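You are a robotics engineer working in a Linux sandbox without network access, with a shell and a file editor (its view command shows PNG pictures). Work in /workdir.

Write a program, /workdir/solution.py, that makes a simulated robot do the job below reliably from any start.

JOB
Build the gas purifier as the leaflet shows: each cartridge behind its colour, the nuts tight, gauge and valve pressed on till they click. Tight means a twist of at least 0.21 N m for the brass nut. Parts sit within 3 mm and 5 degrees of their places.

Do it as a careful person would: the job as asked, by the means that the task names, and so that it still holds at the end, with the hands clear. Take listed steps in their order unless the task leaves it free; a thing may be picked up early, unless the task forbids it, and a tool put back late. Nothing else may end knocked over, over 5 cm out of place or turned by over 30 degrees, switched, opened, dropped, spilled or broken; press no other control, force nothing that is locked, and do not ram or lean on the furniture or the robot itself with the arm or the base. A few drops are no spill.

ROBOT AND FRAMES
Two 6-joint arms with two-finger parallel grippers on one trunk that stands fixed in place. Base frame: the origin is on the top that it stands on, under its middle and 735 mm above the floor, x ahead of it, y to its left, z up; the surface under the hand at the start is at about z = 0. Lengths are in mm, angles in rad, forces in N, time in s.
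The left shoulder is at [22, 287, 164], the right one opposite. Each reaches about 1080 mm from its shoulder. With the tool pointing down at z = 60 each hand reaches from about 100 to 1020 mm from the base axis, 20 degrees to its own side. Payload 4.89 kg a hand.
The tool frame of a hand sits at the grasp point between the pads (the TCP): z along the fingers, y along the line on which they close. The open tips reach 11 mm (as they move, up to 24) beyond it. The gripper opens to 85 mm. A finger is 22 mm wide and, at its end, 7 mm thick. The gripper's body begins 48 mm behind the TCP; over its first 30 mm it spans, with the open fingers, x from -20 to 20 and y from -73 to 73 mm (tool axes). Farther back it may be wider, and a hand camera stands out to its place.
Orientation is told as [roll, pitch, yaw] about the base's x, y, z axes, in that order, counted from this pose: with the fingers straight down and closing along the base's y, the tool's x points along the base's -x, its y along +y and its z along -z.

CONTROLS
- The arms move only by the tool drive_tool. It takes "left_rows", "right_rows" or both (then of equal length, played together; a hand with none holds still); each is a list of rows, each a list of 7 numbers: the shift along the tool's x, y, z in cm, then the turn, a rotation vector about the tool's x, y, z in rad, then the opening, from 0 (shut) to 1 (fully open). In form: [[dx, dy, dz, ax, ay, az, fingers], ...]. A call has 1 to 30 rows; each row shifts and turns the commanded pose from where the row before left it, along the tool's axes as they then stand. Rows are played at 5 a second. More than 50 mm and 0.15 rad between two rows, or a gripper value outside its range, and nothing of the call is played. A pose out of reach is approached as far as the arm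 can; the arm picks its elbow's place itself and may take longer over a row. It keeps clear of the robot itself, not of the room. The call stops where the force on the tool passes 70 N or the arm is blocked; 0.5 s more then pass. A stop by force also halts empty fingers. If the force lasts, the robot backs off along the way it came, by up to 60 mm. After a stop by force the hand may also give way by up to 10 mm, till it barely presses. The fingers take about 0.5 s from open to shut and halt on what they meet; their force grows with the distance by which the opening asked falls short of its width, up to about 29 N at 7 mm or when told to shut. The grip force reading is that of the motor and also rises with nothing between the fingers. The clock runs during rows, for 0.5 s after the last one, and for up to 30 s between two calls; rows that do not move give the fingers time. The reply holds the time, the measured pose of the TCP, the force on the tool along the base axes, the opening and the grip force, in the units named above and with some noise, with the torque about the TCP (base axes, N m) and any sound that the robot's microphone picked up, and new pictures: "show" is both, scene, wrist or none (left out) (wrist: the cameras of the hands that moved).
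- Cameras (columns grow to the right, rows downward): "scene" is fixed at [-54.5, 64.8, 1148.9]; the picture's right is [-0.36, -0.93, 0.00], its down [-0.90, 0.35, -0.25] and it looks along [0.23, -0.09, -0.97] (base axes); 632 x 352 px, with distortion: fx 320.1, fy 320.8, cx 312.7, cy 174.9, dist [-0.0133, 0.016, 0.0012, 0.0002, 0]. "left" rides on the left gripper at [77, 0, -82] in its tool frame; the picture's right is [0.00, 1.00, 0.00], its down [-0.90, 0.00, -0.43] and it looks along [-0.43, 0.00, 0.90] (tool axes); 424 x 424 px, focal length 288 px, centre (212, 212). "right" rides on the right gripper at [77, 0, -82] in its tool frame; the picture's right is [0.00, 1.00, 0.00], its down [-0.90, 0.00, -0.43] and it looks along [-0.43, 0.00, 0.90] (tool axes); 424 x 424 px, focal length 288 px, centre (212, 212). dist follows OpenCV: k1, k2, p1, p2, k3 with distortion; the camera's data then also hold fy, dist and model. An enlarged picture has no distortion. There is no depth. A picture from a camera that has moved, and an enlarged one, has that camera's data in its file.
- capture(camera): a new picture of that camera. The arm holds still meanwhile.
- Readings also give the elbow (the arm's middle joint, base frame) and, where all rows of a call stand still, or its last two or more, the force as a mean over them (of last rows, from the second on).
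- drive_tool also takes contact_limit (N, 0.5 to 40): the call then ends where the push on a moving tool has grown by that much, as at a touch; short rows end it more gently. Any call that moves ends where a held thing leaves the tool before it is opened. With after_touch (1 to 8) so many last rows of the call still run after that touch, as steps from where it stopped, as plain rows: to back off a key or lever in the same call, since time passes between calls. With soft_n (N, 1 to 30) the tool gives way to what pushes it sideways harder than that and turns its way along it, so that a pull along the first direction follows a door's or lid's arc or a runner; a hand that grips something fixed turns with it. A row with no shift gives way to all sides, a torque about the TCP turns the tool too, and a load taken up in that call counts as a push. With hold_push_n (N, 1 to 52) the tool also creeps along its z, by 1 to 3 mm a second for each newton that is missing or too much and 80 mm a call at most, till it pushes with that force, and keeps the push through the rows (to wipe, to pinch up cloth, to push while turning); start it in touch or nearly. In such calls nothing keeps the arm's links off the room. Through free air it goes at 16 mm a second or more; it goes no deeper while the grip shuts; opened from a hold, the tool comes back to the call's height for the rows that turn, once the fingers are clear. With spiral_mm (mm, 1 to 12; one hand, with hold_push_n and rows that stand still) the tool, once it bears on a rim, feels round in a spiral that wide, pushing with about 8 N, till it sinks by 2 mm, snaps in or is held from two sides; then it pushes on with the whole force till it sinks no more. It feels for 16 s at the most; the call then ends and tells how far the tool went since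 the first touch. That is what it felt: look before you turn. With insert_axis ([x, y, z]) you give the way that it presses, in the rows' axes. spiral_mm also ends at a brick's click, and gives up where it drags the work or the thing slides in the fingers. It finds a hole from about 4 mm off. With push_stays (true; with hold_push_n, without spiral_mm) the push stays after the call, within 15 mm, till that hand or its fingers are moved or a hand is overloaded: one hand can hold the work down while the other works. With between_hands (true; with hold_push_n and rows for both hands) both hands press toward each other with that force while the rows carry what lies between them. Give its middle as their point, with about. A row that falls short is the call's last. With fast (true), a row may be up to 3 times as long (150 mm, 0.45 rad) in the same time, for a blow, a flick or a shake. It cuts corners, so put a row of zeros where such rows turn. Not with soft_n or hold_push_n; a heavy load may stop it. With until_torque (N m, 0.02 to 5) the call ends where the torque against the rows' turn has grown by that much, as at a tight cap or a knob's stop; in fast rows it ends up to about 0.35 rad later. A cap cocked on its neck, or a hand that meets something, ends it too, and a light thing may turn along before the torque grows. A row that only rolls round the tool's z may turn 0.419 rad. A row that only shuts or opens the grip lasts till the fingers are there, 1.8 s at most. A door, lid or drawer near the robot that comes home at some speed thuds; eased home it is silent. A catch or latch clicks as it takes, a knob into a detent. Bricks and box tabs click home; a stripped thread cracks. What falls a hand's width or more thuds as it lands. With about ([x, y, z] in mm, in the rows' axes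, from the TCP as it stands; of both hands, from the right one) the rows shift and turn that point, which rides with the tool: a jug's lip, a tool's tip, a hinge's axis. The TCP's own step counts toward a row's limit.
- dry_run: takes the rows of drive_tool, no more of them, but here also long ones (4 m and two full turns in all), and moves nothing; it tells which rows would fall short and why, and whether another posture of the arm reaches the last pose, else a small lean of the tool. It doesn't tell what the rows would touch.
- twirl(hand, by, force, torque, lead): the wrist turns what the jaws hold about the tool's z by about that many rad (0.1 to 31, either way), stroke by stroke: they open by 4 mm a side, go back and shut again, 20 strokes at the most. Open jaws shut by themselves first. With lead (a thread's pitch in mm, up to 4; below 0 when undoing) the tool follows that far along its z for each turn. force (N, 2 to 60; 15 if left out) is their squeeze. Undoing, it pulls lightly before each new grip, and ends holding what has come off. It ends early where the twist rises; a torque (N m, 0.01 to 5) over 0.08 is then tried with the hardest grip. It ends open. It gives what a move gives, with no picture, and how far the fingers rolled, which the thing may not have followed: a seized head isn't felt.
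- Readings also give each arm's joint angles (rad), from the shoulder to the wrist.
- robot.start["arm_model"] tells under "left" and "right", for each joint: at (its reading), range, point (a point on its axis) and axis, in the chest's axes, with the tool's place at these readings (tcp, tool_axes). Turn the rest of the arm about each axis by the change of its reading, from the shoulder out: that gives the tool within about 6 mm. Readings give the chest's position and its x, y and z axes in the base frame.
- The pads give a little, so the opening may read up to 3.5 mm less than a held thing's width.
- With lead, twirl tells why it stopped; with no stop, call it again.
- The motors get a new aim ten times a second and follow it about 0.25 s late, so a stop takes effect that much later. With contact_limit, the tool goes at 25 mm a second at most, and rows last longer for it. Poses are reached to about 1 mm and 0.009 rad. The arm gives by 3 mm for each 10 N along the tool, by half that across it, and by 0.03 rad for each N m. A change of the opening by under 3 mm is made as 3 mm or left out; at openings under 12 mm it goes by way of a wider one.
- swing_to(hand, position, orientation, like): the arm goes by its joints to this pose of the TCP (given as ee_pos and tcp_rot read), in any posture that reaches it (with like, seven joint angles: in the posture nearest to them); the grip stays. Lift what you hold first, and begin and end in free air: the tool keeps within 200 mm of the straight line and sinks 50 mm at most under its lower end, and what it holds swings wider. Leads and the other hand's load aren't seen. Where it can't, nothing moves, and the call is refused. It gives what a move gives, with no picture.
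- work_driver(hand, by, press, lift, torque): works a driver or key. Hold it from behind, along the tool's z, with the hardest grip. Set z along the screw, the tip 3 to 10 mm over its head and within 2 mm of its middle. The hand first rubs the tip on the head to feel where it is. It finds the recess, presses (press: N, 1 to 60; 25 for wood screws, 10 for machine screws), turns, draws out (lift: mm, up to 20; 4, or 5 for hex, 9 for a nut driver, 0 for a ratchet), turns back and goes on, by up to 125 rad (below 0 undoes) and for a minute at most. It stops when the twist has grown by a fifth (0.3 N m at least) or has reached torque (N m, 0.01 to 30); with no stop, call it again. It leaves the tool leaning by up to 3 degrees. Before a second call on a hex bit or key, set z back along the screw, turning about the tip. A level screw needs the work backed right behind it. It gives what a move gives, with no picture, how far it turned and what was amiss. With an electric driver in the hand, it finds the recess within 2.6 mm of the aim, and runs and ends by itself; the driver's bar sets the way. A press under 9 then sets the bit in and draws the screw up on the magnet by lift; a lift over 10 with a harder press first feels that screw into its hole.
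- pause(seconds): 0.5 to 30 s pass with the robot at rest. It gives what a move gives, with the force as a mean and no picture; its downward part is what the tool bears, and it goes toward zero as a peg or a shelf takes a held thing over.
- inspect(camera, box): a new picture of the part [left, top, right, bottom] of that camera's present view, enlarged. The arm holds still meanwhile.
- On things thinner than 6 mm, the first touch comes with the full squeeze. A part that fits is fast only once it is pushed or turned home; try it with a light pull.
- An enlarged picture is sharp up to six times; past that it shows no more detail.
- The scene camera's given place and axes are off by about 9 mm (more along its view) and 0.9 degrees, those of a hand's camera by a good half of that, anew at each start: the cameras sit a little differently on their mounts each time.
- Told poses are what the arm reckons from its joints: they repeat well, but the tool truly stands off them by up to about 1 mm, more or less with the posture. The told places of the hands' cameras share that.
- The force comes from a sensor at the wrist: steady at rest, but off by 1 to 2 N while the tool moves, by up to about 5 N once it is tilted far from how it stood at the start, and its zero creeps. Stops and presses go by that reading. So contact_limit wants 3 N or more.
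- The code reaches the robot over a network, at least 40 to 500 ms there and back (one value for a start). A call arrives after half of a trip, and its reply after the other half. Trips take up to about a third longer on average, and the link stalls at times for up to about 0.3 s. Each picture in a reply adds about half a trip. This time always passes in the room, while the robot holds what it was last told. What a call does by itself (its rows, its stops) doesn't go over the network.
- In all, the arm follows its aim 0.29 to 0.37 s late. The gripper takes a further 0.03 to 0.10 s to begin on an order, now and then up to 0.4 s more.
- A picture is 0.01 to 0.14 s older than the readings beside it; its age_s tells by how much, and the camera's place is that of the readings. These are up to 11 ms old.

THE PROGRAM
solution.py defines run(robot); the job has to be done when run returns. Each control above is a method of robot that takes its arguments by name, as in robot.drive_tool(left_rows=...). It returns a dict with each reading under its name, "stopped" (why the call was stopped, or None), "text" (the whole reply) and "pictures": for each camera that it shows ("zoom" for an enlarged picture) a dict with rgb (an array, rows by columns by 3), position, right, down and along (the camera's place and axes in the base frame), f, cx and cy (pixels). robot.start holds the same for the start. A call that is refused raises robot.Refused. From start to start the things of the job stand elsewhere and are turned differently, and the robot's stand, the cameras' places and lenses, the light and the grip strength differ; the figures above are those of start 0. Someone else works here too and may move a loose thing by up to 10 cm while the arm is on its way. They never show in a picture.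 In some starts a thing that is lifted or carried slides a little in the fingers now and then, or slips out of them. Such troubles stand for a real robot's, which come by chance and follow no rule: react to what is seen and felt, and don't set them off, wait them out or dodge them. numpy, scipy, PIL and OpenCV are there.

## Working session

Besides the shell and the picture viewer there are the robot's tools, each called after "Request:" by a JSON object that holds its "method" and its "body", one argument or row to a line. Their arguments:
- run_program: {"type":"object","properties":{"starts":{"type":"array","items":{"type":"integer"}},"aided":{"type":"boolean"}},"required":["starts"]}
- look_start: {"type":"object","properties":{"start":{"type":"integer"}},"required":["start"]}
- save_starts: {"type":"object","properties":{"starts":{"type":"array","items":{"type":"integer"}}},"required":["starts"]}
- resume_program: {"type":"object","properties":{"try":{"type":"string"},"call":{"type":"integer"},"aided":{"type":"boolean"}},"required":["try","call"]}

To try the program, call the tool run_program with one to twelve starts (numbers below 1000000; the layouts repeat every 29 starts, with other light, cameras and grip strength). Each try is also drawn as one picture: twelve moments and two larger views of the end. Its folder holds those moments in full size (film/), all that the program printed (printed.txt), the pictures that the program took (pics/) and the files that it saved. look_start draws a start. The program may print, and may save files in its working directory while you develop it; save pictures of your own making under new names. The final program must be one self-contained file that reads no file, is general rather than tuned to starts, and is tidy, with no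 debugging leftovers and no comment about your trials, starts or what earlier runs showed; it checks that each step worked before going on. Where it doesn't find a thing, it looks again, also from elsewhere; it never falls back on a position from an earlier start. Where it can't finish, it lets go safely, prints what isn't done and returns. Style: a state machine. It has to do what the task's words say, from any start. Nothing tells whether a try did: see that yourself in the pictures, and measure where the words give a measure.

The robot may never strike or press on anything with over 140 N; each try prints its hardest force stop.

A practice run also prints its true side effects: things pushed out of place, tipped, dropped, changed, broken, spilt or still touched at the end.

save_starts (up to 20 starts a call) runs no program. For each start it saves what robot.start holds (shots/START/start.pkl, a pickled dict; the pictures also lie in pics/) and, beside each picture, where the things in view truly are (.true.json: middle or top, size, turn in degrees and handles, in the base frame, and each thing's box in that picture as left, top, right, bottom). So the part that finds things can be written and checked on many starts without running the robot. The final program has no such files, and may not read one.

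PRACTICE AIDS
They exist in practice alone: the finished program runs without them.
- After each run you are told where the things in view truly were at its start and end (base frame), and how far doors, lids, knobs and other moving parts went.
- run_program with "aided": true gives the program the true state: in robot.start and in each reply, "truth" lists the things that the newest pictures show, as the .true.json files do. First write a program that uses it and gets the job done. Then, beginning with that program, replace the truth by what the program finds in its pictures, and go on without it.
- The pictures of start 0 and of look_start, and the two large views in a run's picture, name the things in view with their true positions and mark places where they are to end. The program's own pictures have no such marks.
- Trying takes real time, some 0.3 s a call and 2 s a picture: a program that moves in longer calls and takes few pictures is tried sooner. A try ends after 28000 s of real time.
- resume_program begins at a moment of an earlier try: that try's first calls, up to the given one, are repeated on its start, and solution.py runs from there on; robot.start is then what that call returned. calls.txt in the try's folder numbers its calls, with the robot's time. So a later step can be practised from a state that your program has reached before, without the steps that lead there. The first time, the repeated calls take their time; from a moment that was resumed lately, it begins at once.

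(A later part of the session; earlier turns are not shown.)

Request:
{"method": "run_program", "body": {
  "starts": [24,22,7],
  "aided": true
}}

```text
start 24: the program ran to its end; ended at 99 s after 70 calls; force stops 0; side effects: none; picture: runs/027_start24/film.png
truly, at the start (base frame, mm): drying cartridge middle [179.0, 80.0, 42.0], turned -75.0 degrees; column sleeve middle [312.0, 190.0, 50.0], turned 31.0 degrees; column lid middle [355.0, -458.0, 11.0], turned -3.0 degrees; oxygen cartridge middle [92.0, 167.0, 42.0], turned -118.0 degrees; column sleeve middle [357.0, 1.0, 50.0], turned 102.0 degrees; column lid middle [328.0, -223.0, 11.0], turned 77.0 degrees; carbon cartridge middle [82.0, -178.0, 42.0], turned -103.0 degrees; column sleeve middle [245.0, -2.0, 50.0], turned -146.0 degrees; column lid middle [368.0, -328.0, 11.0], turned -84.0 degrees; brass nut middle [291.0, -395.0, 9.0], turned -121.0 degrees; brass nut middle [215.0, -424.0, 9.0], turned -99.0 degrees; brass nut middle [165.0, -522.0, 9.0], turned -79.0 degrees; pressure gauge middle [453.0, -387.0, 18.0], turned -91.0 degrees; relief valve middle [363.0, -528.0, 20.0], turned -111.0 degrees; purifier leaflet middle [531.0, -115.0, 133.0], turned -86.0 degrees
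truly, at the end (base frame, mm): drying cartridge middle [179.0, 80.0, 42.0], turned -75.0 degrees; column sleeve middle [312.0, 190.0, 50.0], turned 31.0 degrees; column lid middle [355.0, -458.0, 11.0], turned -3.0 degrees; oxygen cartridge middle [92.0, 167.0, 42.0], turned -118.0 degrees; column sleeve middle [357.0, 1.0, 50.0], turned 102.0 degrees; column lid middle [328.0, -223.0, 11.0], turned 77.0 degrees; carbon cartridge middle [82.0, -178.0, 42.0], turned -103.0 degrees; column sleeve middle [245.0, -2.0, 50.0], turned -146.0 degrees; column lid middle [368.0, -328.0, 11.0], turned -84.0 degrees; brass nut middle [291.0, -395.0, 9.0], turned -121.0 degrees; brass nut middle [215.0, -424.0, 9.0], turned -99.0 degrees; brass nut middle [165.0, -522.0, 9.0], turned -79.0 degrees; pressure gauge middle [453.0, -387.0, 18.0], turned -91.0 degrees; relief valve middle [363.0, -528.0, 20.0], turned -111.0 degrees
right j2 0.0 at -1.617 [-1.611  0.009  0.487  0.49   1.576  0.007] None 
right j2 0.0 at -1.517 [-1.522  0.005  0.489  0.492  1.566 -0.005] None 
right j2 0.0 at -1.397 [-1.396 -0.007  0.508  0.51   1.571  0.003] None 
right j2 0.0 at -1.377 [-1.372  0.009  0.489  0.49   1.576  0.   ] None 
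right j2 0.0 at -1.037 [-1.037  0.003  0.492  0.496  1.571  0.002] None 
right j2 0.0 at -0.977 [-0.977  0.003  0.492  0.496  1.571  0.002] None 
right j2 0.0 at -0.877 [-0.878  0.003  0.492  0.494  1.569  0.   ] None 
right j2 0.0 at -0.717 [-0.714  0.003  0.492  0.497  1.576  0.005] None 
right j2 0.0 at -0.697 [-0.698 -0.005  0.508  0.508  1.567 -0.002] None 
right j2 0.0 at -0.617 [-0.62  -0.005  0.508  0.508  1.569  0.   ] None 
right j2 0.0 at -0.557 [-0.548  0.002  0.501  0.501  1.58   0.005] None 
right j2 0.0 free to -0.55
left j2 0.0 at 0.601 [0.599 0.01  0.483 0.487 1.569 0.   ] None 
left j2 0.6 at 0.521 [ 0.518  0.593  0.51   1.107  1.564 -0.003] None 
left j2 0.6 at 0.561 [0.56  0.604 0.492 1.093 1.571 0.   ] None 
left j2 0.6 at 0.581 [0.579 0.604 0.492 1.093 1.571 0.002] None 
left j2 0.6 at 0.601 [ 0.602  0.592  0.515  1.114  1.573 -0.002] None

start 22: the program ran to its end; ended at 24 s after 15 calls; force stops 0; side effects: none; picture: runs/027_start22/film.png
truly, at the start (base frame, mm): drying cartridge middle [169.0, 2.0, 42.0], turned 75.0 degrees; column sleeve middle [402.0, 87.0, 50.0], turned 150.0 degrees; column lid middle [382.0, 4.0, 11.0], turned 72.0 degrees; oxygen cartridge middle [189.0, 165.0, 42.0], turned -118.0 degrees; column sleeve middle [62.0, 106.0, 50.0], turned -57.0 degrees; column lid middle [395.0, -278.0, 11.0], turned -79.0 degrees; carbon cartridge middle [328.0, 101.0, 42.0], turned -102.0 degrees; column sleeve middle [443.0, 348.0, 50.0], turned -33.0 degrees; column lid middle [70.0, -195.0, 11.0], turned -87.0 degrees; brass nut middle [243.0, -310.0, 9.0], turned -117.0 degrees; pressure gauge middle [306.0, -380.0, 18.0], turned -128.0 degrees; relief valve middle [435.0, -395.0, 14.0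], turned -130.0 degrees; pellet case middle [620.0, -520.0, 9.0], turned -8.0 degrees; brown sample box lid flap middle [704.0, -570.0, 2.0], turned to 0.0 degrees (shut 90.0, open 0.0); purifier leaflet middle [580.0, -113.0, 133.0], turned -96.0 degrees; wafer case middle [620.0, -640.0, 9.0], turned 6.0 degrees
truly, at the end (base frame, mm): drying cartridge middle [169.0, 2.0, 42.0], turned 75.0 degrees; column sleeve middle [402.0, 87.0, 50.0], turned 150.0 degrees; column lid middle [382.0, 4.0, 11.0], turned 72.0 degrees; oxygen cartridge middle [189.0, 165.0, 42.0], turned -118.0 degrees; column sleeve middle [62.0, 106.0, 50.0], turned -57.0 degrees; column lid middle [395.0, -278.0, 11.0], turned -79.0 degrees; carbon cartridge middle [328.0, 101.0, 42.0], turned -102.0 degrees; column sleeve middle [443.0, 348.0, 50.0], turned -33.0 degrees; column lid middle [70.0, -195.0, 11.0], turned -87.0 degrees; brass nut middle [243.0, -310.0, 9.0], turned -117.0 degrees; brass nut middle [160.0, -366.0, 9.0], turned 163.0 degrees; brass nut middle [201.0, -460.0, 9.0], turned 108.0 degrees; pressure gauge middle [306.0, -380.0, 18.0], turned -128.0 degrees; relief valve middle [435.0, -395.0, 14.0], turned -130.0 degrees
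truly, parts that move: brown sample box lid flap turns from 90 (shut) to 0 (open) degrees: 0 at the start, 0 to 0 on the way, 0 at the end; brown sample box right lid wing turns from 90 (shut) to 0 (open) degrees: 0 at the start, 0 to 0 on the way, 0 at the end
left j2 0.0 at 0.519 [ 0.52  -0.009  0.517  0.513  1.574  0.007] None 
left j2 0.6 at 0.521 [0.522 0.595 0.508 1.11  1.574 0.009] None 
left j2 0.6 at 0.561 [ 0.562  0.595  0.51   1.11   1.574 -0.005] None 
left j2 0.6 at 0.581 [0.581 0.604 0.492 1.093 1.571 0.005] None 
left j2 0.6 at 0.621 [0.621 0.606 0.489 1.093 1.571 0.007] None 
left j2 0.6 at 0.661 [ 0.663  0.592  0.515  1.112  1.574 -0.003] None

start 7: the program ran to its end; ended at 60 s after 56 calls; force stops 0; side effects: none; picture: runs/027_start7/film.png
truly, at the start (base frame, mm): drying cartridge middle [357.0, 244.0, 42.0], turned -52.0 degrees; column sleeve middle [185.0, -126.0, 50.0], turned -37.0 degrees; column lid middle [314.0, -439.0, 11.0], turned 116.0 degrees; oxygen cartridge middle [225.0, 259.0, 42.0], turned 30.0 degrees; column sleeve middle [164.0, 90.0, 50.0], turned 41.0 degrees; column lid middle [304.0, -352.0, 11.0], turned -53.0 degrees; carbon cartridge middle [255.0, 84.0, 42.0], turned -5.0 degrees; column sleeve middle [412.0, 168.0, 50.0], turned -9.0 degrees; column lid middle [394.0, -192.0, 11.0], turned 101.0 degrees; brass nut middle [171.0, -262.0, 9.0], turned -15.0 degrees; brass nut middle [238.0, -344.0, 9.0], turned -99.0 degrees; brass nut middle [149.0, -313.0, 9.0], turned -98.0 degrees; pressure gauge middle [361.0, -274.0, 18.0], turned 167.0 degrees; relief valve middle [472.0, -359.0, 14.0], turned 45.0 degrees; purifier leaflet middle [578.0, -81.0, 133.0], turned -89.0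 degrees; pellet case middle [620.0, -470.0, 9.0], turned -8.0 degrees
truly, at the end (base frame, mm): drying cartridge middle [357.0, 244.0, 42.0], turned -52.0 degrees; column sleeve middle [185.0, -126.0, 50.0], turned -37.0 degrees; column lid middle [314.0, -439.0, 11.0], turned 116.0 degrees; oxygen cartridge middle [225.0, 259.0, 42.0], turned 30.0 degrees; column sleeve middle [164.0, 90.0, 50.0], turned 41.0 degrees; column lid middle [304.0, -352.0, 11.0], turned -53.0 degrees; carbon cartridge middle [255.0, 84.0, 42.0], turned -5.0 degrees; column sleeve middle [412.0, 168.0, 50.0], turned -9.0 degrees; column lid middle [394.0, -192.0, 11.0], turned 101.0 degrees; brass nut middle [171.0, -262.0, 9.0], turned -15.0 degrees; brass nut middle [238.0, -344.0, 9.0], turned -99.0 degrees; brass nut middle [149.0, -313.0, 9.0], turned -98.0 degrees; pressure gauge middle [361.0, -274.0, 18.0], turned 167.0 degrees; relief valve middle [472.0, -359.0, 14.0], turned 45.0 degrees
left j2 0.0 at 0.641 [0.639 0.005 0.492 0.49  1.569 0.005] None 
left j2 0.0 at 0.681 [0.681 0.005 0.492 0.492 1.569 0.002] None 
left j2 0.0 at 0.701 [ 0.703 -0.005  0.508  0.508  1.574 -0.005] None 
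left j2 0.0 at 0.781 [ 0.784  0.005  0.492  0.496  1.573 -0.002] None 
left j2 0.0 at 0.801 [ 0.799 -0.007  0.51   0.51   1.569 -0.002] None 
left j2 0.0 at 0.901 [0.902 0.007 0.49  0.492 1.574 0.002] None 
left j2 0.0 at 0.921 [ 0.923 -0.009  0.513  0.513  1.573  0.003] None 
left j2 0.0 at 1.001 [1.002 0.005 0.49  0.49  1.574 0.002] None 
left j2 0.0 at 1.081 [ 1.077 -0.009  0.511  0.511  1.567 -0.009] None 
left j2 0.0 at 1.141 [1.143 0.005 0.492 0.496 1.569 0.003] None 
left j2 0.0 at 1.201 [1.19  0.    0.501 0.499 1.569 0.   ] stopped in row 1 (left hand): the arm was blocked (upper arm on something outside); the commanded pose is now the measured one 
left j2 0.6 at 0.581 [0.583 0.606 0.489 1.093 1.574 0.005] None 
left j2 0.6 at 0.641 [0.642 0.595 0.508 1.11  1.574 0.003] None 
left j2 0.6 at 0.661 [ 0.658  0.595  0.508  1.105  1.564 -0.005] None 
left j2 0.6 at 0.781 [ 0.782  0.606  0.489  1.093  1.573 -0.007] None 
left j2 0.6 at 0.801 [0.803 0.59  0.518 1.114 1.576 0.007] None
```

```bash
cd /workdir && ls && wc -l src/*.py dev/*.py && cat mk.sh
```

```text
__pycache__
dev
mk.sh
pics
runs
shots
solution.py
src
start0
v
   193 src/a_kin.py
   108 src/b_space.py
   287 src/c_view.py
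   166 src/d1_manifold.py
    94 src/d2_boards.py
   166 src/d3_parts.py
   210 src/d4_finding.py
   244 src/e_motion.py
   194 src/f_cell.py
   297 src/g_plan.py
   429 src/h_job.py
    27 dev/an.py
    21 dev/cell0.py
    75 dev/cell1.py
    21 dev/data.py
    18 dev/e1.py
    27 dev/e10.py
    18 dev/e11.py
    26 dev/e2.py
    12 dev/e3.py
     5 dev/e4.py
    14 dev/e5.py
    16 dev/e6.py
    14 dev/e7.py
    14 dev/e8.py
    17 dev/e9.py
     1 dev/full.py
    21 dev/lay.py
    24 dev/m1.py
    16 dev/mont.py
    21 dev/off.py
    11 dev/p1.py
    38 dev/p2.py
    12 dev/p3.py
    71 dev/rec.py
    26 dev/rl.py
    27 dev/s1.py
    10 dev/sh.py
     9 dev/sub.py
    11 dev/t_brd.py
    13 dev/t_det.py
    43 dev/t_dry.py
    30 dev/t_fit.py
    43 dev/t_geo.py
    10 dev/t_held.py
    19 dev/t_kin.py
    10 dev/t_man.py
    15 dev/t_p2.py
    15 dev/t_p3.py
    43 dev/t_plan.py
    16 dev/t_pr.py
    24 dev/t_pr2.py
    28 dev/t_rest.py
     7 dev/t_rt.py
    18 dev/t_srv.py
    20 dev/t_tip.py
    11 dev/why.py
    14 dev/whyplan.py
    51 dev/xlib.py
  3441 total
#!/bin/sh
cd /workdir && cat src/*.py dev/rec.py dev/$1.py > solution.py && python3 -m py_compile solution.py
```

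```bash
cd /workdir && cat src/h_job.py
```

```text
# ---------------------------------------------------------------- the job

FIRST_LOOKS = ((-0.1, 0.0), (-0.6, 0.0), (-0.6, 0.5))
OVERVIEWS = {"right": ((0.0, -0.55), (0.0, -0.1), (0.6, -0.1), (0.6, -0.6), (1.15, -0.6), (1.15, -0.2), (-0.6, -0.6)),
             "left": ((0.5, -0.6), (0.5, -0.1), (0.0, -0.1), (0.0, -0.55), (-0.7, -0.6))}
CALIBRATION_VIEWS = 8
CALIBRATION_RANGE, SEARCH_RANGE, CLOSE_RANGE = (250.0, 370.0), (260.0, 420.0), (190.0, 300.0)
MOST_SEARCHES, MOST_PLANS, MOST_TROUBLES = 16, 60, 25
TOUCH, LIGHT_PULL, PRESS_FORCES = 5.0, 4.0, (24.0, 32.0, 40.0)
THREAD_PITCH, THREAD_START, TIGHT_TORQUE = 1.25, 151.5, 0.3
SEAT_TOLERANCE, MOST_SWING = 2.5, 0.06


class State(Enum):
    SURVEY = auto()
    CALIBRATE = auto()
    CHOOSE = auto()
    SEARCH = auto()
    APPROACH = auto()
    GRASP = auto()
    CARRY = auto()
    SET_DOWN = auto()
    ALIGN = auto()
    LOWER = auto()
    TIGHTEN = auto()
    PRESS = auto()
    RELEASE = auto()
    VERIFY = auto()
    RECOVER = auto()
    WITHDRAW = auto()
    DONE = auto()


class Job:
    """The state machine: each state is a method of its name that gives the next state."""

    def __init__(self, robot):
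        self.cell = Cell(robot)
        self.steps = None
        self.plan, self.plans_made, self.troubles = None, 0, 0
        self.shunned, self.searched, self.views = [], [], []
        self.searches_left = MOST_SEARCHES
        self.grip, self.fastened = None, False

    def run(self):
        state = State.SURVEY
        while state is not State.DONE:
            try:
                state = getattr(self, state.name.lower())()
            except Trouble as trouble:
                print(f"{state.name.lower()}: {trouble}")
                self.troubles += 1
                if self.plan and state is not State.CARRY:
                    self.shun(self.plan.pick if state in (State.APPROACH, State.GRASP) else self.plan.place)
                state = State.RECOVER if self.troubles < MOST_TROUBLES + 5 else State.WITHDRAW

    # -- getting to know the cell

    def survey(self):
        """Looks over the table from high up. The arms turn only after a first look for tall things."""
        cell, self.views = self.cell, []
        for arm in cell.arms.values():
            inward = next((angle for angle in arm.joints[0] - np.arange(0, 1, 0.05)
                           if arm.clearance(high_pose(angle))[0] > 0), arm.joints[0])
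            for lean, sway in FIRST_LOOKS:
                if arm.route(high_pose(inward, lean, sway)) is not None:
                    arm.travel(high_pose(inward, lean, sway))
                    self.views.append(cell.look(arm))
            cell.park(arm)
        self.take_stock(TALL_PARTS)
        for hand, poses in OVERVIEWS.items():
            for pose in poses + cell.random.normal(0, 0.15 * min(self.troubles, 1), np.shape(poses)):
                if cell.reach(cell.arms[hand], high_pose(*pose)):
                    self.views.append(cell.look(cell.arms[hand]))
            self.take_stock(TALL_PARTS if hand == "right" else ALL_PARTS)
        if cell.manifold is None:
            raise Trouble("the manifold is not to be seen")
        cell.floor = 0.0
        cell.widen_work_area([part.middle for part in cell.loose] + list(cell.manifold.envelope().corners()))
        cell.map_bare_table(self.views)
        return State.CHOOSE

    def take_stock(self, kinds):
        """Finds the manifold, the leaflets and these kinds of part in the views so far."""
        cell = self.cell
        values, share = max(map(spot_manifold, self.views), key=lambda spotted: spotted[1], default=(None, 0.0))
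        if share > 0.5:
            cell.manifold = Manifold(values)
            for view in self.views:
                cell.manifold.add_view(view)
            cell.manifold.calibrate(cell.arms)
            for view in self.views:
                view.refresh()
        points = raised_points(self.views)
        if cell.manifold is not None:
            points = points[cell.manifold.envelope().distance(points) > 20]
        cell.boards = find_boards(points)
        cell.loose = sight_parts(self.views, kinds, [], cell.fixed())

    def calibrate(self):
        """Measures the manifold and both cameras from close views, and reads the colour labels."""
        cell, manifold = self.cell, self.cell.manifold
        middle, front = manifold.point([-20, 0, 55]), -heading(manifold.yaw)
        for arm in cell.arms.values():
            views = []
            for _ in range(CALIBRATION_VIEWS):
                if cell.go_to_see(arm, middle, CALIBRATION_RANGE, views):
                    views.append(cell.look(arm, manifold.envelope().corners()))
                    manifold.add_view(views[-1])
        manifold.calibrate(cell.arms)
        for hand in ("right", "right", "left", "left", "right"):
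            arm, views = cell.arms[hand], [view for view, _ in manifold.views]
            if manifold.read_labels() is None and cell.go_to_see(arm, middle, SEARCH_RANGE, views, front):
                manifold.add_view(cell.look(arm, manifold.envelope().corners()))
        colours = manifold.read_labels()
        if colours is None:
            raise Trouble("the colour labels cannot be read")
        manifold.views.clear()
        self.steps = [[Seat(CARTRIDGES[colour], rod) for colour, rod in zip(colours, RODS)],
                      *([Seat(kind, rod) for rod in RODS] for kind in (SLEEVE, LID, NUT)),
                      [Seat(VALVE, RELIEF_PORT), Seat(GAUGE, GAUGE_PORT)]]
        return State.CHOOSE

    def search(self):
        """Looks for the missing parts from one more place, and at what it finds from yet another."""
        cell, target = self.cell, self.search_target()
        self.searched.append(target)
        self.searches_left -= 1
        view = self.look_at(target)
        for guess in cell.sight_missing([view]) if view else ():
            second = self.look_at(guess.middle)
            cell.add_found(cell.sight_missing([view, second] if second else [view], [guess.kind]))
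        return State.CHOOSE

    def search_target(self):
        """Where a lost part was last seen, a faint likeness of one, or the nearest place that has been seen least."""
        cell = self.cell
        if cell.lost and len(self.searched) < 2:
            return at_height(cell.lost[-1].middle, 25.0)
        if self.views and len(self.searched) % 3 < 2:
            for hunch in cell.sight_missing(self.views, 3 * cell.missing(), FAINT_LIKENESS):
                if all(flat_distance(hunch.middle, target) > 40 for target in self.searched):
                    return hunch.middle
        spots = np.concatenate([TABLE_GRID, np.full(TABLE_GRID.shape[:2] + (1,), 25.0)], -1)[25::8, ::8]
        seen = np.zeros(spots.shape[:2])
        for view in self.views:
            sharpness = np.minimum(400 / np.linalg.norm(spots - view.place, axis=-1), 1.0) ** 2
            seen += sharpness * view.sample(view.without(cell.fixed() + cell.loose), view.project(spots))
        centre = cell.lost[-1].middle if cell.lost else cell.manifold.point([0, 0, 0])
        cost = seen + np.linalg.norm(spots - centre, axis=-1) / 200
        for target in self.searched:
            cost += 3 * (np.linalg.norm(spots - target, axis=-1) < 90)
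        bases = [Post(arm.kinematics.foot, 80.0, 100.0) for arm in cell.arms.values()]
        cost[np.min([thing.distance(spots) for thing in cell.fixed() + cell.loose + MAST + bases], 0) < 12] = np.inf
        return spots[np.unravel_index(cost.argmin(), cost.shape)]

    def look_at(self, target, points=None):
        """A view of the target from a new side, or None if neither hand gets a sight of it."""
        for hand in ("right", "left"):
            arm = self.cell.arms[hand]
            if self.cell.go_to_see(arm, target, SEARCH_RANGE, self.views):
                self.views.append(self.cell.look(arm, points))
                return self.views[-1]
        return None

    # -- deciding

    def choose(self):
        """Finds what is missing first; then plans the next move of the leaflet's first open step."""
        cell, self.plan = self.cell, None
        if self.troubles >= MOST_TROUBLES or self.plans_made >= MOST_PLANS:
            return State.WITHDRAW
        if cell.missing() and self.searches_left > 0:
            return State.SEARCH
        if self.steps is None:
            return State.CALIBRATE
        if not cell.missing():
            self.searched, self.views, self.searches_left = [], [], MOST_SEARCHES
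        seats = next(filter(None, ([seat for seat in step if not seat.done] for step in self.steps)), [])
        self.plan, self.plans_made = Planner(cell, self.shunned).next_plan(seats), self.plans_made + 1
        return State.APPROACH if self.plan else State.WITHDRAW

    # -- taking a part

    def approach(self):
        """Goes over the part, and looks from two heights whether it and its neighbours are still there."""
        cell, plan, arm = self.cell, self.plan, self.plan.arm
        cell.park(cell.arms[OTHER[arm.name]], plan.parking)
        arm.set_opening(plan.part.kind.opening)
        arm.travel(plan.pick.far_joints(arm))
        known, view = len(cell.loose), cell.look(arm)
        cell.recheck(view)
        if len(cell.loose) == known and self.follow_part(view, 16):
            arm.go(plan.pick.backed(plan.pick.clear), plan.pick.axes)
            if self.follow_part(cell.look(arm, plan.part.corners()), 6):
                return State.GRASP
            arm.go(plan.pick.backed(plan.pick.far))
        if len(cell.loose) < known:
            self.views = [cell.look(arm)]
            cell.add_found(cell.sight_missing(self.views))
        return State.CHOOSE

    def follow_part(self, view, within):
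        """Moves the grasp to where the view shows the part; False if a new plan is needed."""
        cell, plan, part = self.cell, self.plan, self.plan.part
        found = measure_resting(view, part, cell.fixed() + cell.loose, within)
        if found is None:
            self.shun(plan.pick)
            cell.lose(part)
            if sum(flat_distance(position, plan.pick.position) < 25 for _, position, _ in self.shunned) > 4:
                cell.look_alikes.append(part)
            return False
        axes = turn_between(part.axis * [1, 1, 0], found.axis * [1, 1, 0]) @ plan.pick.axes
        part.foot, part.axis = found.foot, found.axis
        picks = Planner(cell, []).stances(plan.arm, plan.parking, plan.hold, [(part.foot, axes)], [part])
        picks = [pick for pick in picks if pick.way @ plan.pick.way > 0.99]
        if not picks or picks[0].room < min(plan.pick.room, AMPLE_ROOM) - 3:
            return False
        plan.pick = picks[0]
        return True

    def shun(self, stance):
        self.shunned.append((self.plan.arm.name, stance.position, stance.axes))

    def grasp(self):
        """Takes the part and lifts it."""
        plan = self.plan
        self.take(plan.part, plan.pick, plan.pick.position)
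        self.cell.loose.remove(plan.part)
        plan.arm.go(plan.pick.backed(plan.pick.far))
        return State.CARRY

    def take(self, part, stance, position):
        """Comes down round the part, shuts the fingers, and notes how it shows between them."""
        arm, self.fastened = self.plan.arm, False
        arm.settle(position + stance.clear * stance.way, stance.axes)
        if arm.feel(position, TOUCH, 3.0) and np.linalg.norm(arm.position - position) > 2:
            raise Trouble(f"the hand met something on its way to the {part.kind.name}")
        arm.settle(position, stance.axes)
        hold = part.into(arm.position, arm.axes)
        arm.set_opening(0)
        if not arm.grips(part.kind):
            raise Trouble(f"the fingers did not shut on the {part.kind.name}")
        arm.held = Part(hold.kind, hold.foot * [1, 0, 1], unit(hold.axis * [1, 0, 1]))
        self.grip = Grip(self.cell.look(arm, arm.carried().corners()), arm.held)

    def check_grip(self):
        """Looks whether the part has moved between the pads; False if that cannot be told."""
        arm = self.plan.arm
        seen = self.grip.measure(self.cell.look(arm, self.grip.held.out_of(arm.position, arm.axes).corners()))
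        arm.held = seen or arm.held
        return seen is not None

    def carry(self):
        """Takes the part over its place. One that has shifted too much to be fitted is taken back."""
        plan, arm = self.plan, self.plan.arm
        arm.travel(plan.place.far_joints(arm))
        seen = self.check_grip()
        if plan.seat and not (seen and np.linalg.norm(arm.held.axis - plan.hold.axis) < MOST_SWING):
            raise Trouble(f"the {plan.part.kind.name} has shifted in the fingers")
        return State.ALIGN if plan.seat else State.SET_DOWN

    # -- putting a part in its place

    def set_down(self):
        """Lowers the part until the table bears it, and lets go."""
        arm, place, outcome = self.plan.arm, self.plan.place, self.plan.outcome
        axes = turn_between(place.axes @ arm.held.axis, outcome.axis) @ place.axes
        position = outcome.foot - axes @ arm.held.foot
        arm.go(position + 20 * place.way, axes)
        if not arm.feel(position - 4 * UP, TOUCH):
            raise Trouble(f"the {outcome.kind.name} did not come to rest on the table")
        self.cell.loose.append(Part.resting(outcome.kind, arm.carried().middle, outcome.axis))
        self.let_go(place)
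        return State.CHOOSE

    def let_go(self, stance):
        arm = self.plan.arm
        arm.held = None
        arm.set_opening(self.plan.part.kind.opening)
        self.draw_back(stance)

    def draw_back(self, stance):
        arm = self.plan.arm
        arm.go(arm.position + max((stance.backed(stance.far) - arm.position) @ stance.way, 0.0) * stance.way)

    def seat_point(self, height):
        return self.cell.manifold.point([*self.plan.seat.spot, height], self.plan.arm.name)

    def align(self):
        """Holds the part upright just over its rod or port."""
        plan, arm = self.plan, self.plan.arm
        axes = turn_between(plan.place.axes @ arm.held.axis, UP) @ plan.place.axes
        entry = self.seat_point(self.cell.manifold.pins[plan.seat.spot].top + 4)
        arm.settle(entry - axes @ arm.held.foot, axes, arm.held.foot)
        return State.LOWER

    def lower(self):
        """Lowers the part until it bears; where that is on an edge, feels round for the way in."""
        arm, kind = self.plan.arm, self.plan.seat.kind
        deepest, highest = {NUT: (NUT.seat, THREAD_START + 1.8), GAUGE: (GAUGE.seat, PORT_TOP - 5),
                            VALVE: (VALVE.seat, PORT_TOP - 5)}.get(kind, (kind.seat, kind.seat + SEAT_TOLERANCE))
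        for spiral in (3.0, 5.0, None):
            if not arm.feel(arm.position + (deepest - 5 - arm.carried().foot[2]) * UP, TOUCH):
                break
            self.check_grip()
            if arm.carried().foot[2] < highest:
                return {NUT: State.TIGHTEN, GAUGE: State.PRESS, VALVE: State.PRESS}.get(kind, State.RELEASE)
            if spiral:
                arm.push(9.0, spiral_mm=spiral, insert_axis=(-UP @ arm.axes).tolist())
                arm.go(arm.position + 2 * UP)
        raise Trouble(f"the {kind.name} does not go down on its place")

    def tighten(self):
        """Screws the nut down, setting the hand back on the rod's line between calls."""
        arm, hold = self.plan.arm, self.plan.hold
        height, arm.held = arm.carried().foot[2], None
        for turns in (0.5, 2.5, 2.5, 1.5, 1.5, 1.5, 1.5):
            reply = self.cell.call("twirl", hand=arm.name, by=2 * np.pi * turns, lead=THREAD_PITCH,
                                   torque=TIGHT_TORQUE)
            arm.asked_opening = arm.opening
            self.fastened = "torque asked" in (reply["stopped"] or "")
            if self.fastened:
                return State.RELEASE
            height = max(height - abs(reply["fingers rolled"]) / (2 * np.pi) * THREAD_PITCH, NUT.seat + 1)
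            arm.settle(self.seat_point(height + hold.foot[2]), turn_between(arm.axes[:, 2], -UP) @ arm.axes)
        raise Trouble("the nut does not come tight")

    def press(self):
        """Presses the gauge or valve on until it clicks, and tries it with a light pull."""
        arm = self.plan.arm
        for force in PRESS_FORCES:
            clicked = "snap" in arm.push(force)["text"]
            home = arm.carried().foot[2] < arm.held.kind.seat + SEAT_TOLERANCE
            self.fastened = (clicked or home) and self.holds_fast()
            if self.fastened:
                return State.RELEASE
        raise Trouble(f"the {arm.held.kind.name} does not click on")

    def holds_fast(self):
        arm = self.plan.arm
        for _ in range(14):
            arm.go(arm.position + 1.0 * UP)
            if arm.reading("force")[2] < -LIGHT_PULL:
                return True
        return False

    def release(self):
        self.let_go(self.plan.place)
        return State.VERIFY

    def verify(self):
        """Checks in pictures that the part sits on its place. One that sits high or loose is taken again."""
        cell, plan, arm, kind = self.cell, self.plan, self.plan.arm, self.plan.seat.kind
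        part, seen, self.views = Part(kind, self.seat_point(kind.seat), UP), None, []
        with cell.supposing(None, Part(kind, part.at(8.0), UP)):
            for again in range(3):
                if again and not cell.go_to_see(arm, part.at(kind.height), CLOSE_RANGE, self.views):
                    break
                self.views.append(cell.look(arm, part.corners()))
                seen = measure_seated(self.views[-1], part, cell.loose[:-1] + cell.boards) or seen
                if seen and abs(seen.foot[2] - part.foot[2]) < SEAT_TOLERANCE:
                    break
            if seen:
                arm.travel(plan.place.far_joints(arm))
        if seen is None:
            cell.lose(Part.resting(kind, part.foot, UP))
            return State.CHOOSE
        rise = seen.foot[2] - part.foot[2]
        if rise < SEAT_TOLERANCE and (self.fastened or kind not in (NUT, GAUGE, VALVE)):
            plan.seat.done = True
            cell.fitted.append(part)
            self.searches_left += 2
            return State.CHOOSE
        self.troubles += 1
        if self.troubles >= MOST_TROUBLES:
            return State.WITHDRAW
        self.take(seen, plan.place, plan.place.position + rise * UP)
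        return State.LOWER

    # -- setbacks and the end

    def recover(self):
        """Backs the hand away. A part still in it goes back where it was taken; any other is sought anew."""
        cell, plan = self.cell, self.plan
        if plan is None:
            return State.CHOOSE if cell.surroundings else State.SURVEY
        arm, kind = plan.arm, plan.part.kind
        gaps = [flat_distance(stance.position, arm.position) for stance in (plan.pick, plan.place)]
        stance = (plan.pick, plan.place)[int(np.argmin(gaps))] if min(gaps) < 60 else None
        taken = plan.part not in cell.loose and kind in cell.missing()
        on_seat = taken and plan.seat and gaps[1] < 25
        if arm.held and arm.grips(kind):
            if stance:
                self.draw_back(stance)
            plan.hold = plan.part.into(plan.pick.position, plan.pick.axes)
            plan.place, plan.seat = plan.pick, None
            return State.CARRY
        if on_seat:
            return State.RELEASE
        if taken:
            cell.lose(Part.resting(kind, arm.position, UP))
        arm.held = None
        arm.set_opening(kind.opening)
        if stance:
            self.draw_back(stance)
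        return State.CHOOSE

    def withdraw(self):
        """Leaves the hands empty and high over the work, and tells what is not done."""
        for arm in self.cell.arms.values():
            try:
                if arm.held:
                    arm.feel(arm.position - (arm.carried().corners()[:, 2].min() + 4) * UP, TOUCH)
                    kind, arm.held = arm.held.kind, None
                    arm.set_opening(kind.opening)
                self.cell.park(arm)
            except Trouble as trouble:
                print(trouble)
        left = ["all of it"] if self.steps is None else [seat.kind.name for step in self.steps for seat in step
                                                         if not seat.done]
        print(f"Not done: {', '.join(left)}." if left else "The purifier is built.")
        return State.DONE


def run(robot):
    Job(robot).run()
```

```bash
cd /workdir && cat src/a_kin.py src/b_space.py
```

```text
"""Builds the gas purifier: cartridges, sleeves, lids, nuts, then gauge and valve."""
from contextlib import contextmanager
from dataclasses import dataclass
from enum import Enum, auto
from itertools import islice, permutations, product

import cv2
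import numpy as np
from scipy import ndimage
from scipy.spatial import ConvexHull
from scipy.spatial.transform import Rotation

# Lengths are in mm, angles in rad and forces in N, in the base frame unless told otherwise.

HANDS = ("left", "right")
OTHER = {"left": "right", "right": "left"}
UP = np.array([0.0, 0.0, 1.0])


class Trouble(Exception):
    """A step did not work out."""


# ---------------------------------------------------------------- geometry

DOWN = np.diag([-1.0, 1.0, -1.0])


def unit(v):
    v = np.asarray(v, float)
    return v / np.maximum(np.linalg.norm(v, axis=-1, keepdims=True), 1e-12)


def turn(rotvec):
    return Rotation.from_rotvec(rotvec).as_matrix()


def rotvec_of(matrix):
    return Rotation.from_matrix(matrix).as_rotvec()


def turn_between(start, end):
    """The least turn that takes one direction to another."""
    pivot = np.cross(start, end)
    return turn(unit(pivot) * np.arctan2(np.linalg.norm(pivot), start @ end))


def yawed(yaw):
    c, s = np.cos(yaw), np.sin(yaw)
    return np.array([[c, -s, 0.0], [s, c, 0.0], [0.0, 0.0, 1.0]])


def tool_axes(yaw, lean=0.0):
    """Axes of a tool that points down, its tips leant toward its heading by `lean`."""
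    return yawed(yaw) @ turn([0.0, -lean, 0.0]) @ DOWN


def heading(yaw):
    return np.array([np.cos(yaw), np.sin(yaw), 0.0])


def wrap(angle):
    return (angle + np.pi) % (2 * np.pi) - np.pi


def at_height(point, z):
    return np.array([point[0], point[1], z], float)


def flat_distance(a, b):
    return float(np.hypot(a[0] - b[0], a[1] - b[1]))


def dot(a, b):
    return np.sum(a * b, axis=-1)


def across(axis):
    """Two unit vectors at right angles to `axis` and to each other."""
    first = unit(np.cross(axis, [1.0, 0.0, 0.0] if abs(axis[0]) < 0.8 else [0.0, 1.0, 0.0]))
    return first, np.cross(axis, first)


# ---------------------------------------------------------------- the arms

UPPER_ARM, FOREARM, WRIST_STEP, TOOL_LENGTH = 425.0, 392.0, 100.0, 242.0
SHOULDER_SIDE, FOREARM_SIDE, WRIST_SIDE = 138.0, 7.0, 134.0
ARM_JOINTS = [0, 1, 3, 4, 5, 6]
FULL_OPENING = 85.0
CAMERA_PLACE = np.array([77.0, 0.0, -82.0])
CAMERA_AXES = np.array([[0.0, 1.0, 0.0], [-0.9026, 0.0, -0.4305], [-0.4305, 0.0, 0.9026]]).T


def tip_reach(opening):
    """How far the finger tips stand beyond the TCP at this opening."""
    return float(np.sqrt(57.15 ** 2 - (opening / 2 - 5) ** 2) - 32.1)


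def balls_along(a, b, radius, count):
    share = np.linspace(0, 1, count)[:, None]
    centres = a[..., None, :] * (1 - share) + b[..., None, :] * share
    return np.concatenate([centres, np.full(centres.shape[:-1] + (1,), float(radius))], -1)


BULKY_BALLS, HAND_BALLS = 12, 40


def hand_balls(opening):
    """Gripper and camera as balls [x, y, z, radius] in the tool frame, the bulky ones first."""
    half, tip = opening / 2, tip_reach(opening)
    balls = [(0, 0, -100, 42), (0, 0, -128, 42), (84, 0, -97, 26), (55, 0, -112, 13)]
    for side in (-1, 1):
        balls += [(0, side * 20, -70, 23), (0, side * (half + 14), tip - 52, 15),
                  (0, side * (half / 2 + 33), tip / 2 - 60, 17), (0, side * (half / 5 + 48), -80, 17)]
    for side, x in product((-1, 1), (-6, 6)):
        balls += [(x, side * (half + 3.5), tip - 5 - 8 * k, 5) for k in range(4)]
        balls += [(x, side * (half + 7), tip - 20 - 10 * k, 7) for k in range(3)]
    return np.array(balls, float)


class Kinematics:
    """One arm in its elbow-up, wrist-down posture; joints come as arrays [..., 6]."""

    def __init__(self, model, chest):
        self.foot = np.array(model["point"][0]) + [0.0, 0.0, chest[2]]
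        self.side = float(np.sign(model["axis"][0][2]))
        self.limits = np.array(model["range"])[ARM_JOINTS]

    def chain(self, q):
        s = self.side
        a, zero = s * q[..., 0], np.zeros(q.shape[:-1])
        out = np.stack([np.cos(a), np.sin(a), zero], -1)
        left = np.stack([-np.sin(a), np.cos(a), zero], -1)

        def leaning(angle):
            return np.sin(angle)[..., None] * out + np.cos(angle)[..., None] * UP

        pitch = q[..., 1] + q[..., 2] - q[..., 3]
        elbow = self.foot + UPPER_ARM * leaning(q[..., 1])
        wrist = elbow + FOREARM * leaning(q[..., 1] + q[..., 2])
        step = leaning(pitch + np.pi / 2)
        z = -np.sin(q[..., 4:5]) * leaning(pitch) + np.cos(q[..., 4:5]) * s * left
        x = -np.cos(q[..., 5:6]) * step - np.sin(q[..., 5:6]) * s * np.cross(z, step)
        centre = wrist + s * WRIST_SIDE * left + WRIST_STEP * step
        return s * left, elbow, wrist, step, centre, np.stack([x, np.cross(z, x), z], -1)

    def forward(self, q):
        centre, axes = self.chain(np.asarray(q, float))[-2:]
        return centre + TOOL_LENGTH * axes[..., 2], axes

    def inverse(self, position, axes):
        """Joints for these poses; NaN where they are out of reach."""
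        s, z = self.side, axes[..., 2]
        centre = position - TOOL_LENGTH * z - self.foot
        with np.errstate(invalid="ignore"):
            radius = np.hypot(centre[..., 0], centre[..., 1])
            a = wrap(np.arctan2(centre[..., 1], centre[..., 0]) - np.arcsin(s * WRIST_SIDE / radius))
            out = np.stack([np.cos(a), np.sin(a), 0 * a], -1)
            left = np.stack([-np.sin(a), np.cos(a), 0 * a], -1)
            step = unit(np.cross(z, left))
            pitch = np.arctan2(-step[..., 2], dot(step, out))
            wrist = centre - WRIST_STEP * step
            reach, rise = dot(wrist, out), wrist[..., 2]
            bend = np.arccos((reach ** 2 + rise ** 2 - UPPER_ARM ** 2 - FOREARM ** 2)
                             / (2 * UPPER_ARM * FOREARM))
            lift = np.arctan2(reach, rise) - np.arctan2(FOREARM * np.sin(bend),
                                                        UPPER_ARM + FOREARM * np.cos(bend))
            sway = np.arccos(np.clip(s * dot(z, left), -1, 1))
            roll = np.arctan2(-s * dot(axes[..., 0], np.cross(z, step)), -dot(axes[..., 0], step))
            q = np.stack(np.broadcast_arrays(s * a, lift, bend, lift + bend - pitch, sway, roll), -1)
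            fine = ((q > self.limits[:, 0] + 0.04) & (q < self.limits[:, 1] - 0.04)).all(-1)
            fine &= (bend > 0.3) & (np.abs(sway - np.pi / 2) < 1.2)
        return np.where(fine[..., None], q, np.nan)

    def balls(self, q, hand):
        """The arm as groups of balls, from the shoulder out; `hand` rides on the tool."""
        inward, elbow, wrist, step, centre, axes = self.chain(np.asarray(q, float))
        foot, z = np.broadcast_to(self.foot, elbow.shape), axes[..., 2]
        wrist_inner = wrist + WRIST_SIDE * inward
        riding = np.einsum("...ij,nj->...ni", axes, hand[:, :3]) + (centre + TOOL_LENGTH * z)[..., None, :]
        groups = {
            "post": [balls_along(foot - [0, 0, 130], foot + [0, 0, 15], 64, 5),
                     balls_along(foot - [0, 0, 175], foot, 80, 1)],
            "shoulder": [balls_along(foot + 50 * inward, foot + 160 * inward, 61, 5)],
            "upper": [balls_along(foot + SHOULDER_SIDE * inward, elbow + SHOULDER_SIDE * inward, 52, 10),
                      balls_along(elbow + 15 * inward, elbow + 155 * inward, 62, 4)],
            "fore": [balls_along(elbow + FOREARM_SIDE * inward, wrist + FOREARM_SIDE * inward, 43, 11)],
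            "wrist": [balls_along(wrist - 15 * inward, wrist_inner, 42, 5),
                      balls_along(wrist_inner - 20 * step, centre, 42, 4),
                      balls_along(centre - 20 * z, centre + 85 * z, 42, 4)],
            "hand": [np.concatenate([riding, np.broadcast_to(hand[:, 3:], riding.shape[:-1] + (1,))], -1)],
        }
        return {name: np.concatenate(balls, -2) for name, balls in groups.items()}


# ---------------------------------------------------------------- obstacles

def corner_distance(first, second):
    """Signed distance to a solid from the signed distances to two of its faces at right angles."""
    return np.hypot(np.maximum(first, 0), np.maximum(second, 0)) + np.minimum(np.maximum(first, second), 0)


@dataclass(eq=False)
class Post:
    """An upright cylinder."""
    place: np.ndarray
    radius: float
    top: float

    def distance(self, p):
        side = np.hypot(p[..., 0] - self.place[0], p[..., 1] - self.place[1]) - self.radius
        over = p[..., 2] - self.top
        return corner_distance(side, over)

    def corners(self):
        return np.array([at_height(self.place, z) + 1.1 * self.radius * heading(k * np.pi / 4)
                         for k in range(8) for z in (0.0, self.top)])


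@dataclass(eq=False)
class Bar:
    """A cylinder with round ends."""
    start: np.ndarray
    end: np.ndarray
    radius: float

    def distance(self, p):
        way = self.end - self.start
        share = np.clip((p - self.start) @ way / (way @ way), 0, 1)
        return np.linalg.norm(p - self.start - share[..., None] * way, axis=-1) - self.radius


@dataclass(eq=False)
class Box:
    centre: np.ndarray
    axes: np.ndarray
    half: np.ndarray

    def distance(self, p):
        beyond = np.abs((p - self.centre) @ self.axes) - self.half
        return np.linalg.norm(np.maximum(beyond, 0), axis=-1) + np.minimum(beyond.max(-1), 0)

    def corners(self):
        signs = np.array([[x, y, z] for x in (-1, 1) for y in (-1, 1) for z in (-1, 1)])
        return self.centre + (signs * self.half) @ self.axes.T


@dataclass(eq=False)
class Balls:
    balls: np.ndarray

    def distance(self, p):
        flat = p.reshape(-1, 3)
        squares = (flat ** 2).sum(1)[:, None] - 2 * flat @ self.balls[:, :3].T + (self.balls[:, :3] ** 2).sum(1)
        return (np.sqrt(np.maximum(squares, 0)) - self.balls[:, 3]).min(1).reshape(p.shape[:-1])


class Surroundings:
    """All that lies well beyond the work places and the arms' feet; other things may stand there."""
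    HEIGHT = 265.0

    def __init__(self, places, feet):
        self.sides = ConvexHull([(place + margin * heading(k * np.pi / 6))[:2] for k in range(12)
                                 for group, margin in ((places, 195.0), (feet, 290.0)) for place in group]).equations

    def distance(self, p):
        return corner_distance(-(p[..., :2] @ self.sides[:, :2].T + self.sides[:, 2]).max(-1), p[..., 2] - self.HEIGHT)


FAR_ENOUGH = 40.0


def least_gap(things, groups):
    """For each pose, the least gap between the things and these groups of balls [pose, ball, 4]."""
    centres = np.stack([balls[..., :3].mean(1) for balls in groups])
    sizes = np.stack([(np.linalg.norm(balls[..., :3] - centre[:, None], axis=-1) + balls[..., 3]).max(1)
                      for balls, centre in zip(groups, centres)])
    gaps = np.full(len(groups[0]), FAR_ENOUGH)
    for thing in things:
        for balls, near in zip(groups, thing.distance(centres) - sizes < gaps):
            if near.any():
                gaps[near] = np.minimum(gaps[near], (thing.distance(balls[near, :, :3]) - balls[near, :, 3]).min(1))
    return gaps


def mutual_gap(first, second):
    """For each pose, the least gap between two groups of balls."""
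    a, b = first[..., :3], second[..., :3]
    squares = dot(a, a)[:, :, None] - 2 * a @ b.swapaxes(1, 2) + dot(b, b)[:, None]
    return (np.sqrt(np.maximum(squares, 0)) - first[:, :, None, 3] - second[:, None, :, 3]).min((1, 2))


MAST = [Post(np.zeros(2), 50.0, 100.0),
        Box(np.array([-20.0, 0.0, 107.0]), np.eye(3), np.array([104.0, 28.0, 14.0])),
        Bar(np.array([0.0, 0.0, 110.0]), np.array([-170.0, 0.0, 860.0]), 20.0),
        Box(np.array([-160.0, 0.0, 880.0]), np.eye(3), np.array([110.0, 100.0, 80.0]))]
MAST_BALLS = np.vstack([balls_along(MAST[2].start, MAST[2].end, 22, 30), balls_along(20 * UP, 80 * UP, 56, 3),
                        balls_along(np.array([-105.0, 0.0, 107.0]), np.array([65.0, 0.0, 107.0]), 36, 8)])

# A taller bench stands behind the table on the left, so nothing swings out over that edge low down.
BENCH = Box(np.array([-597.0, 1075.0, 0.0]), np.eye(3), np.array([500.0, 750.0, 190.0]))
```

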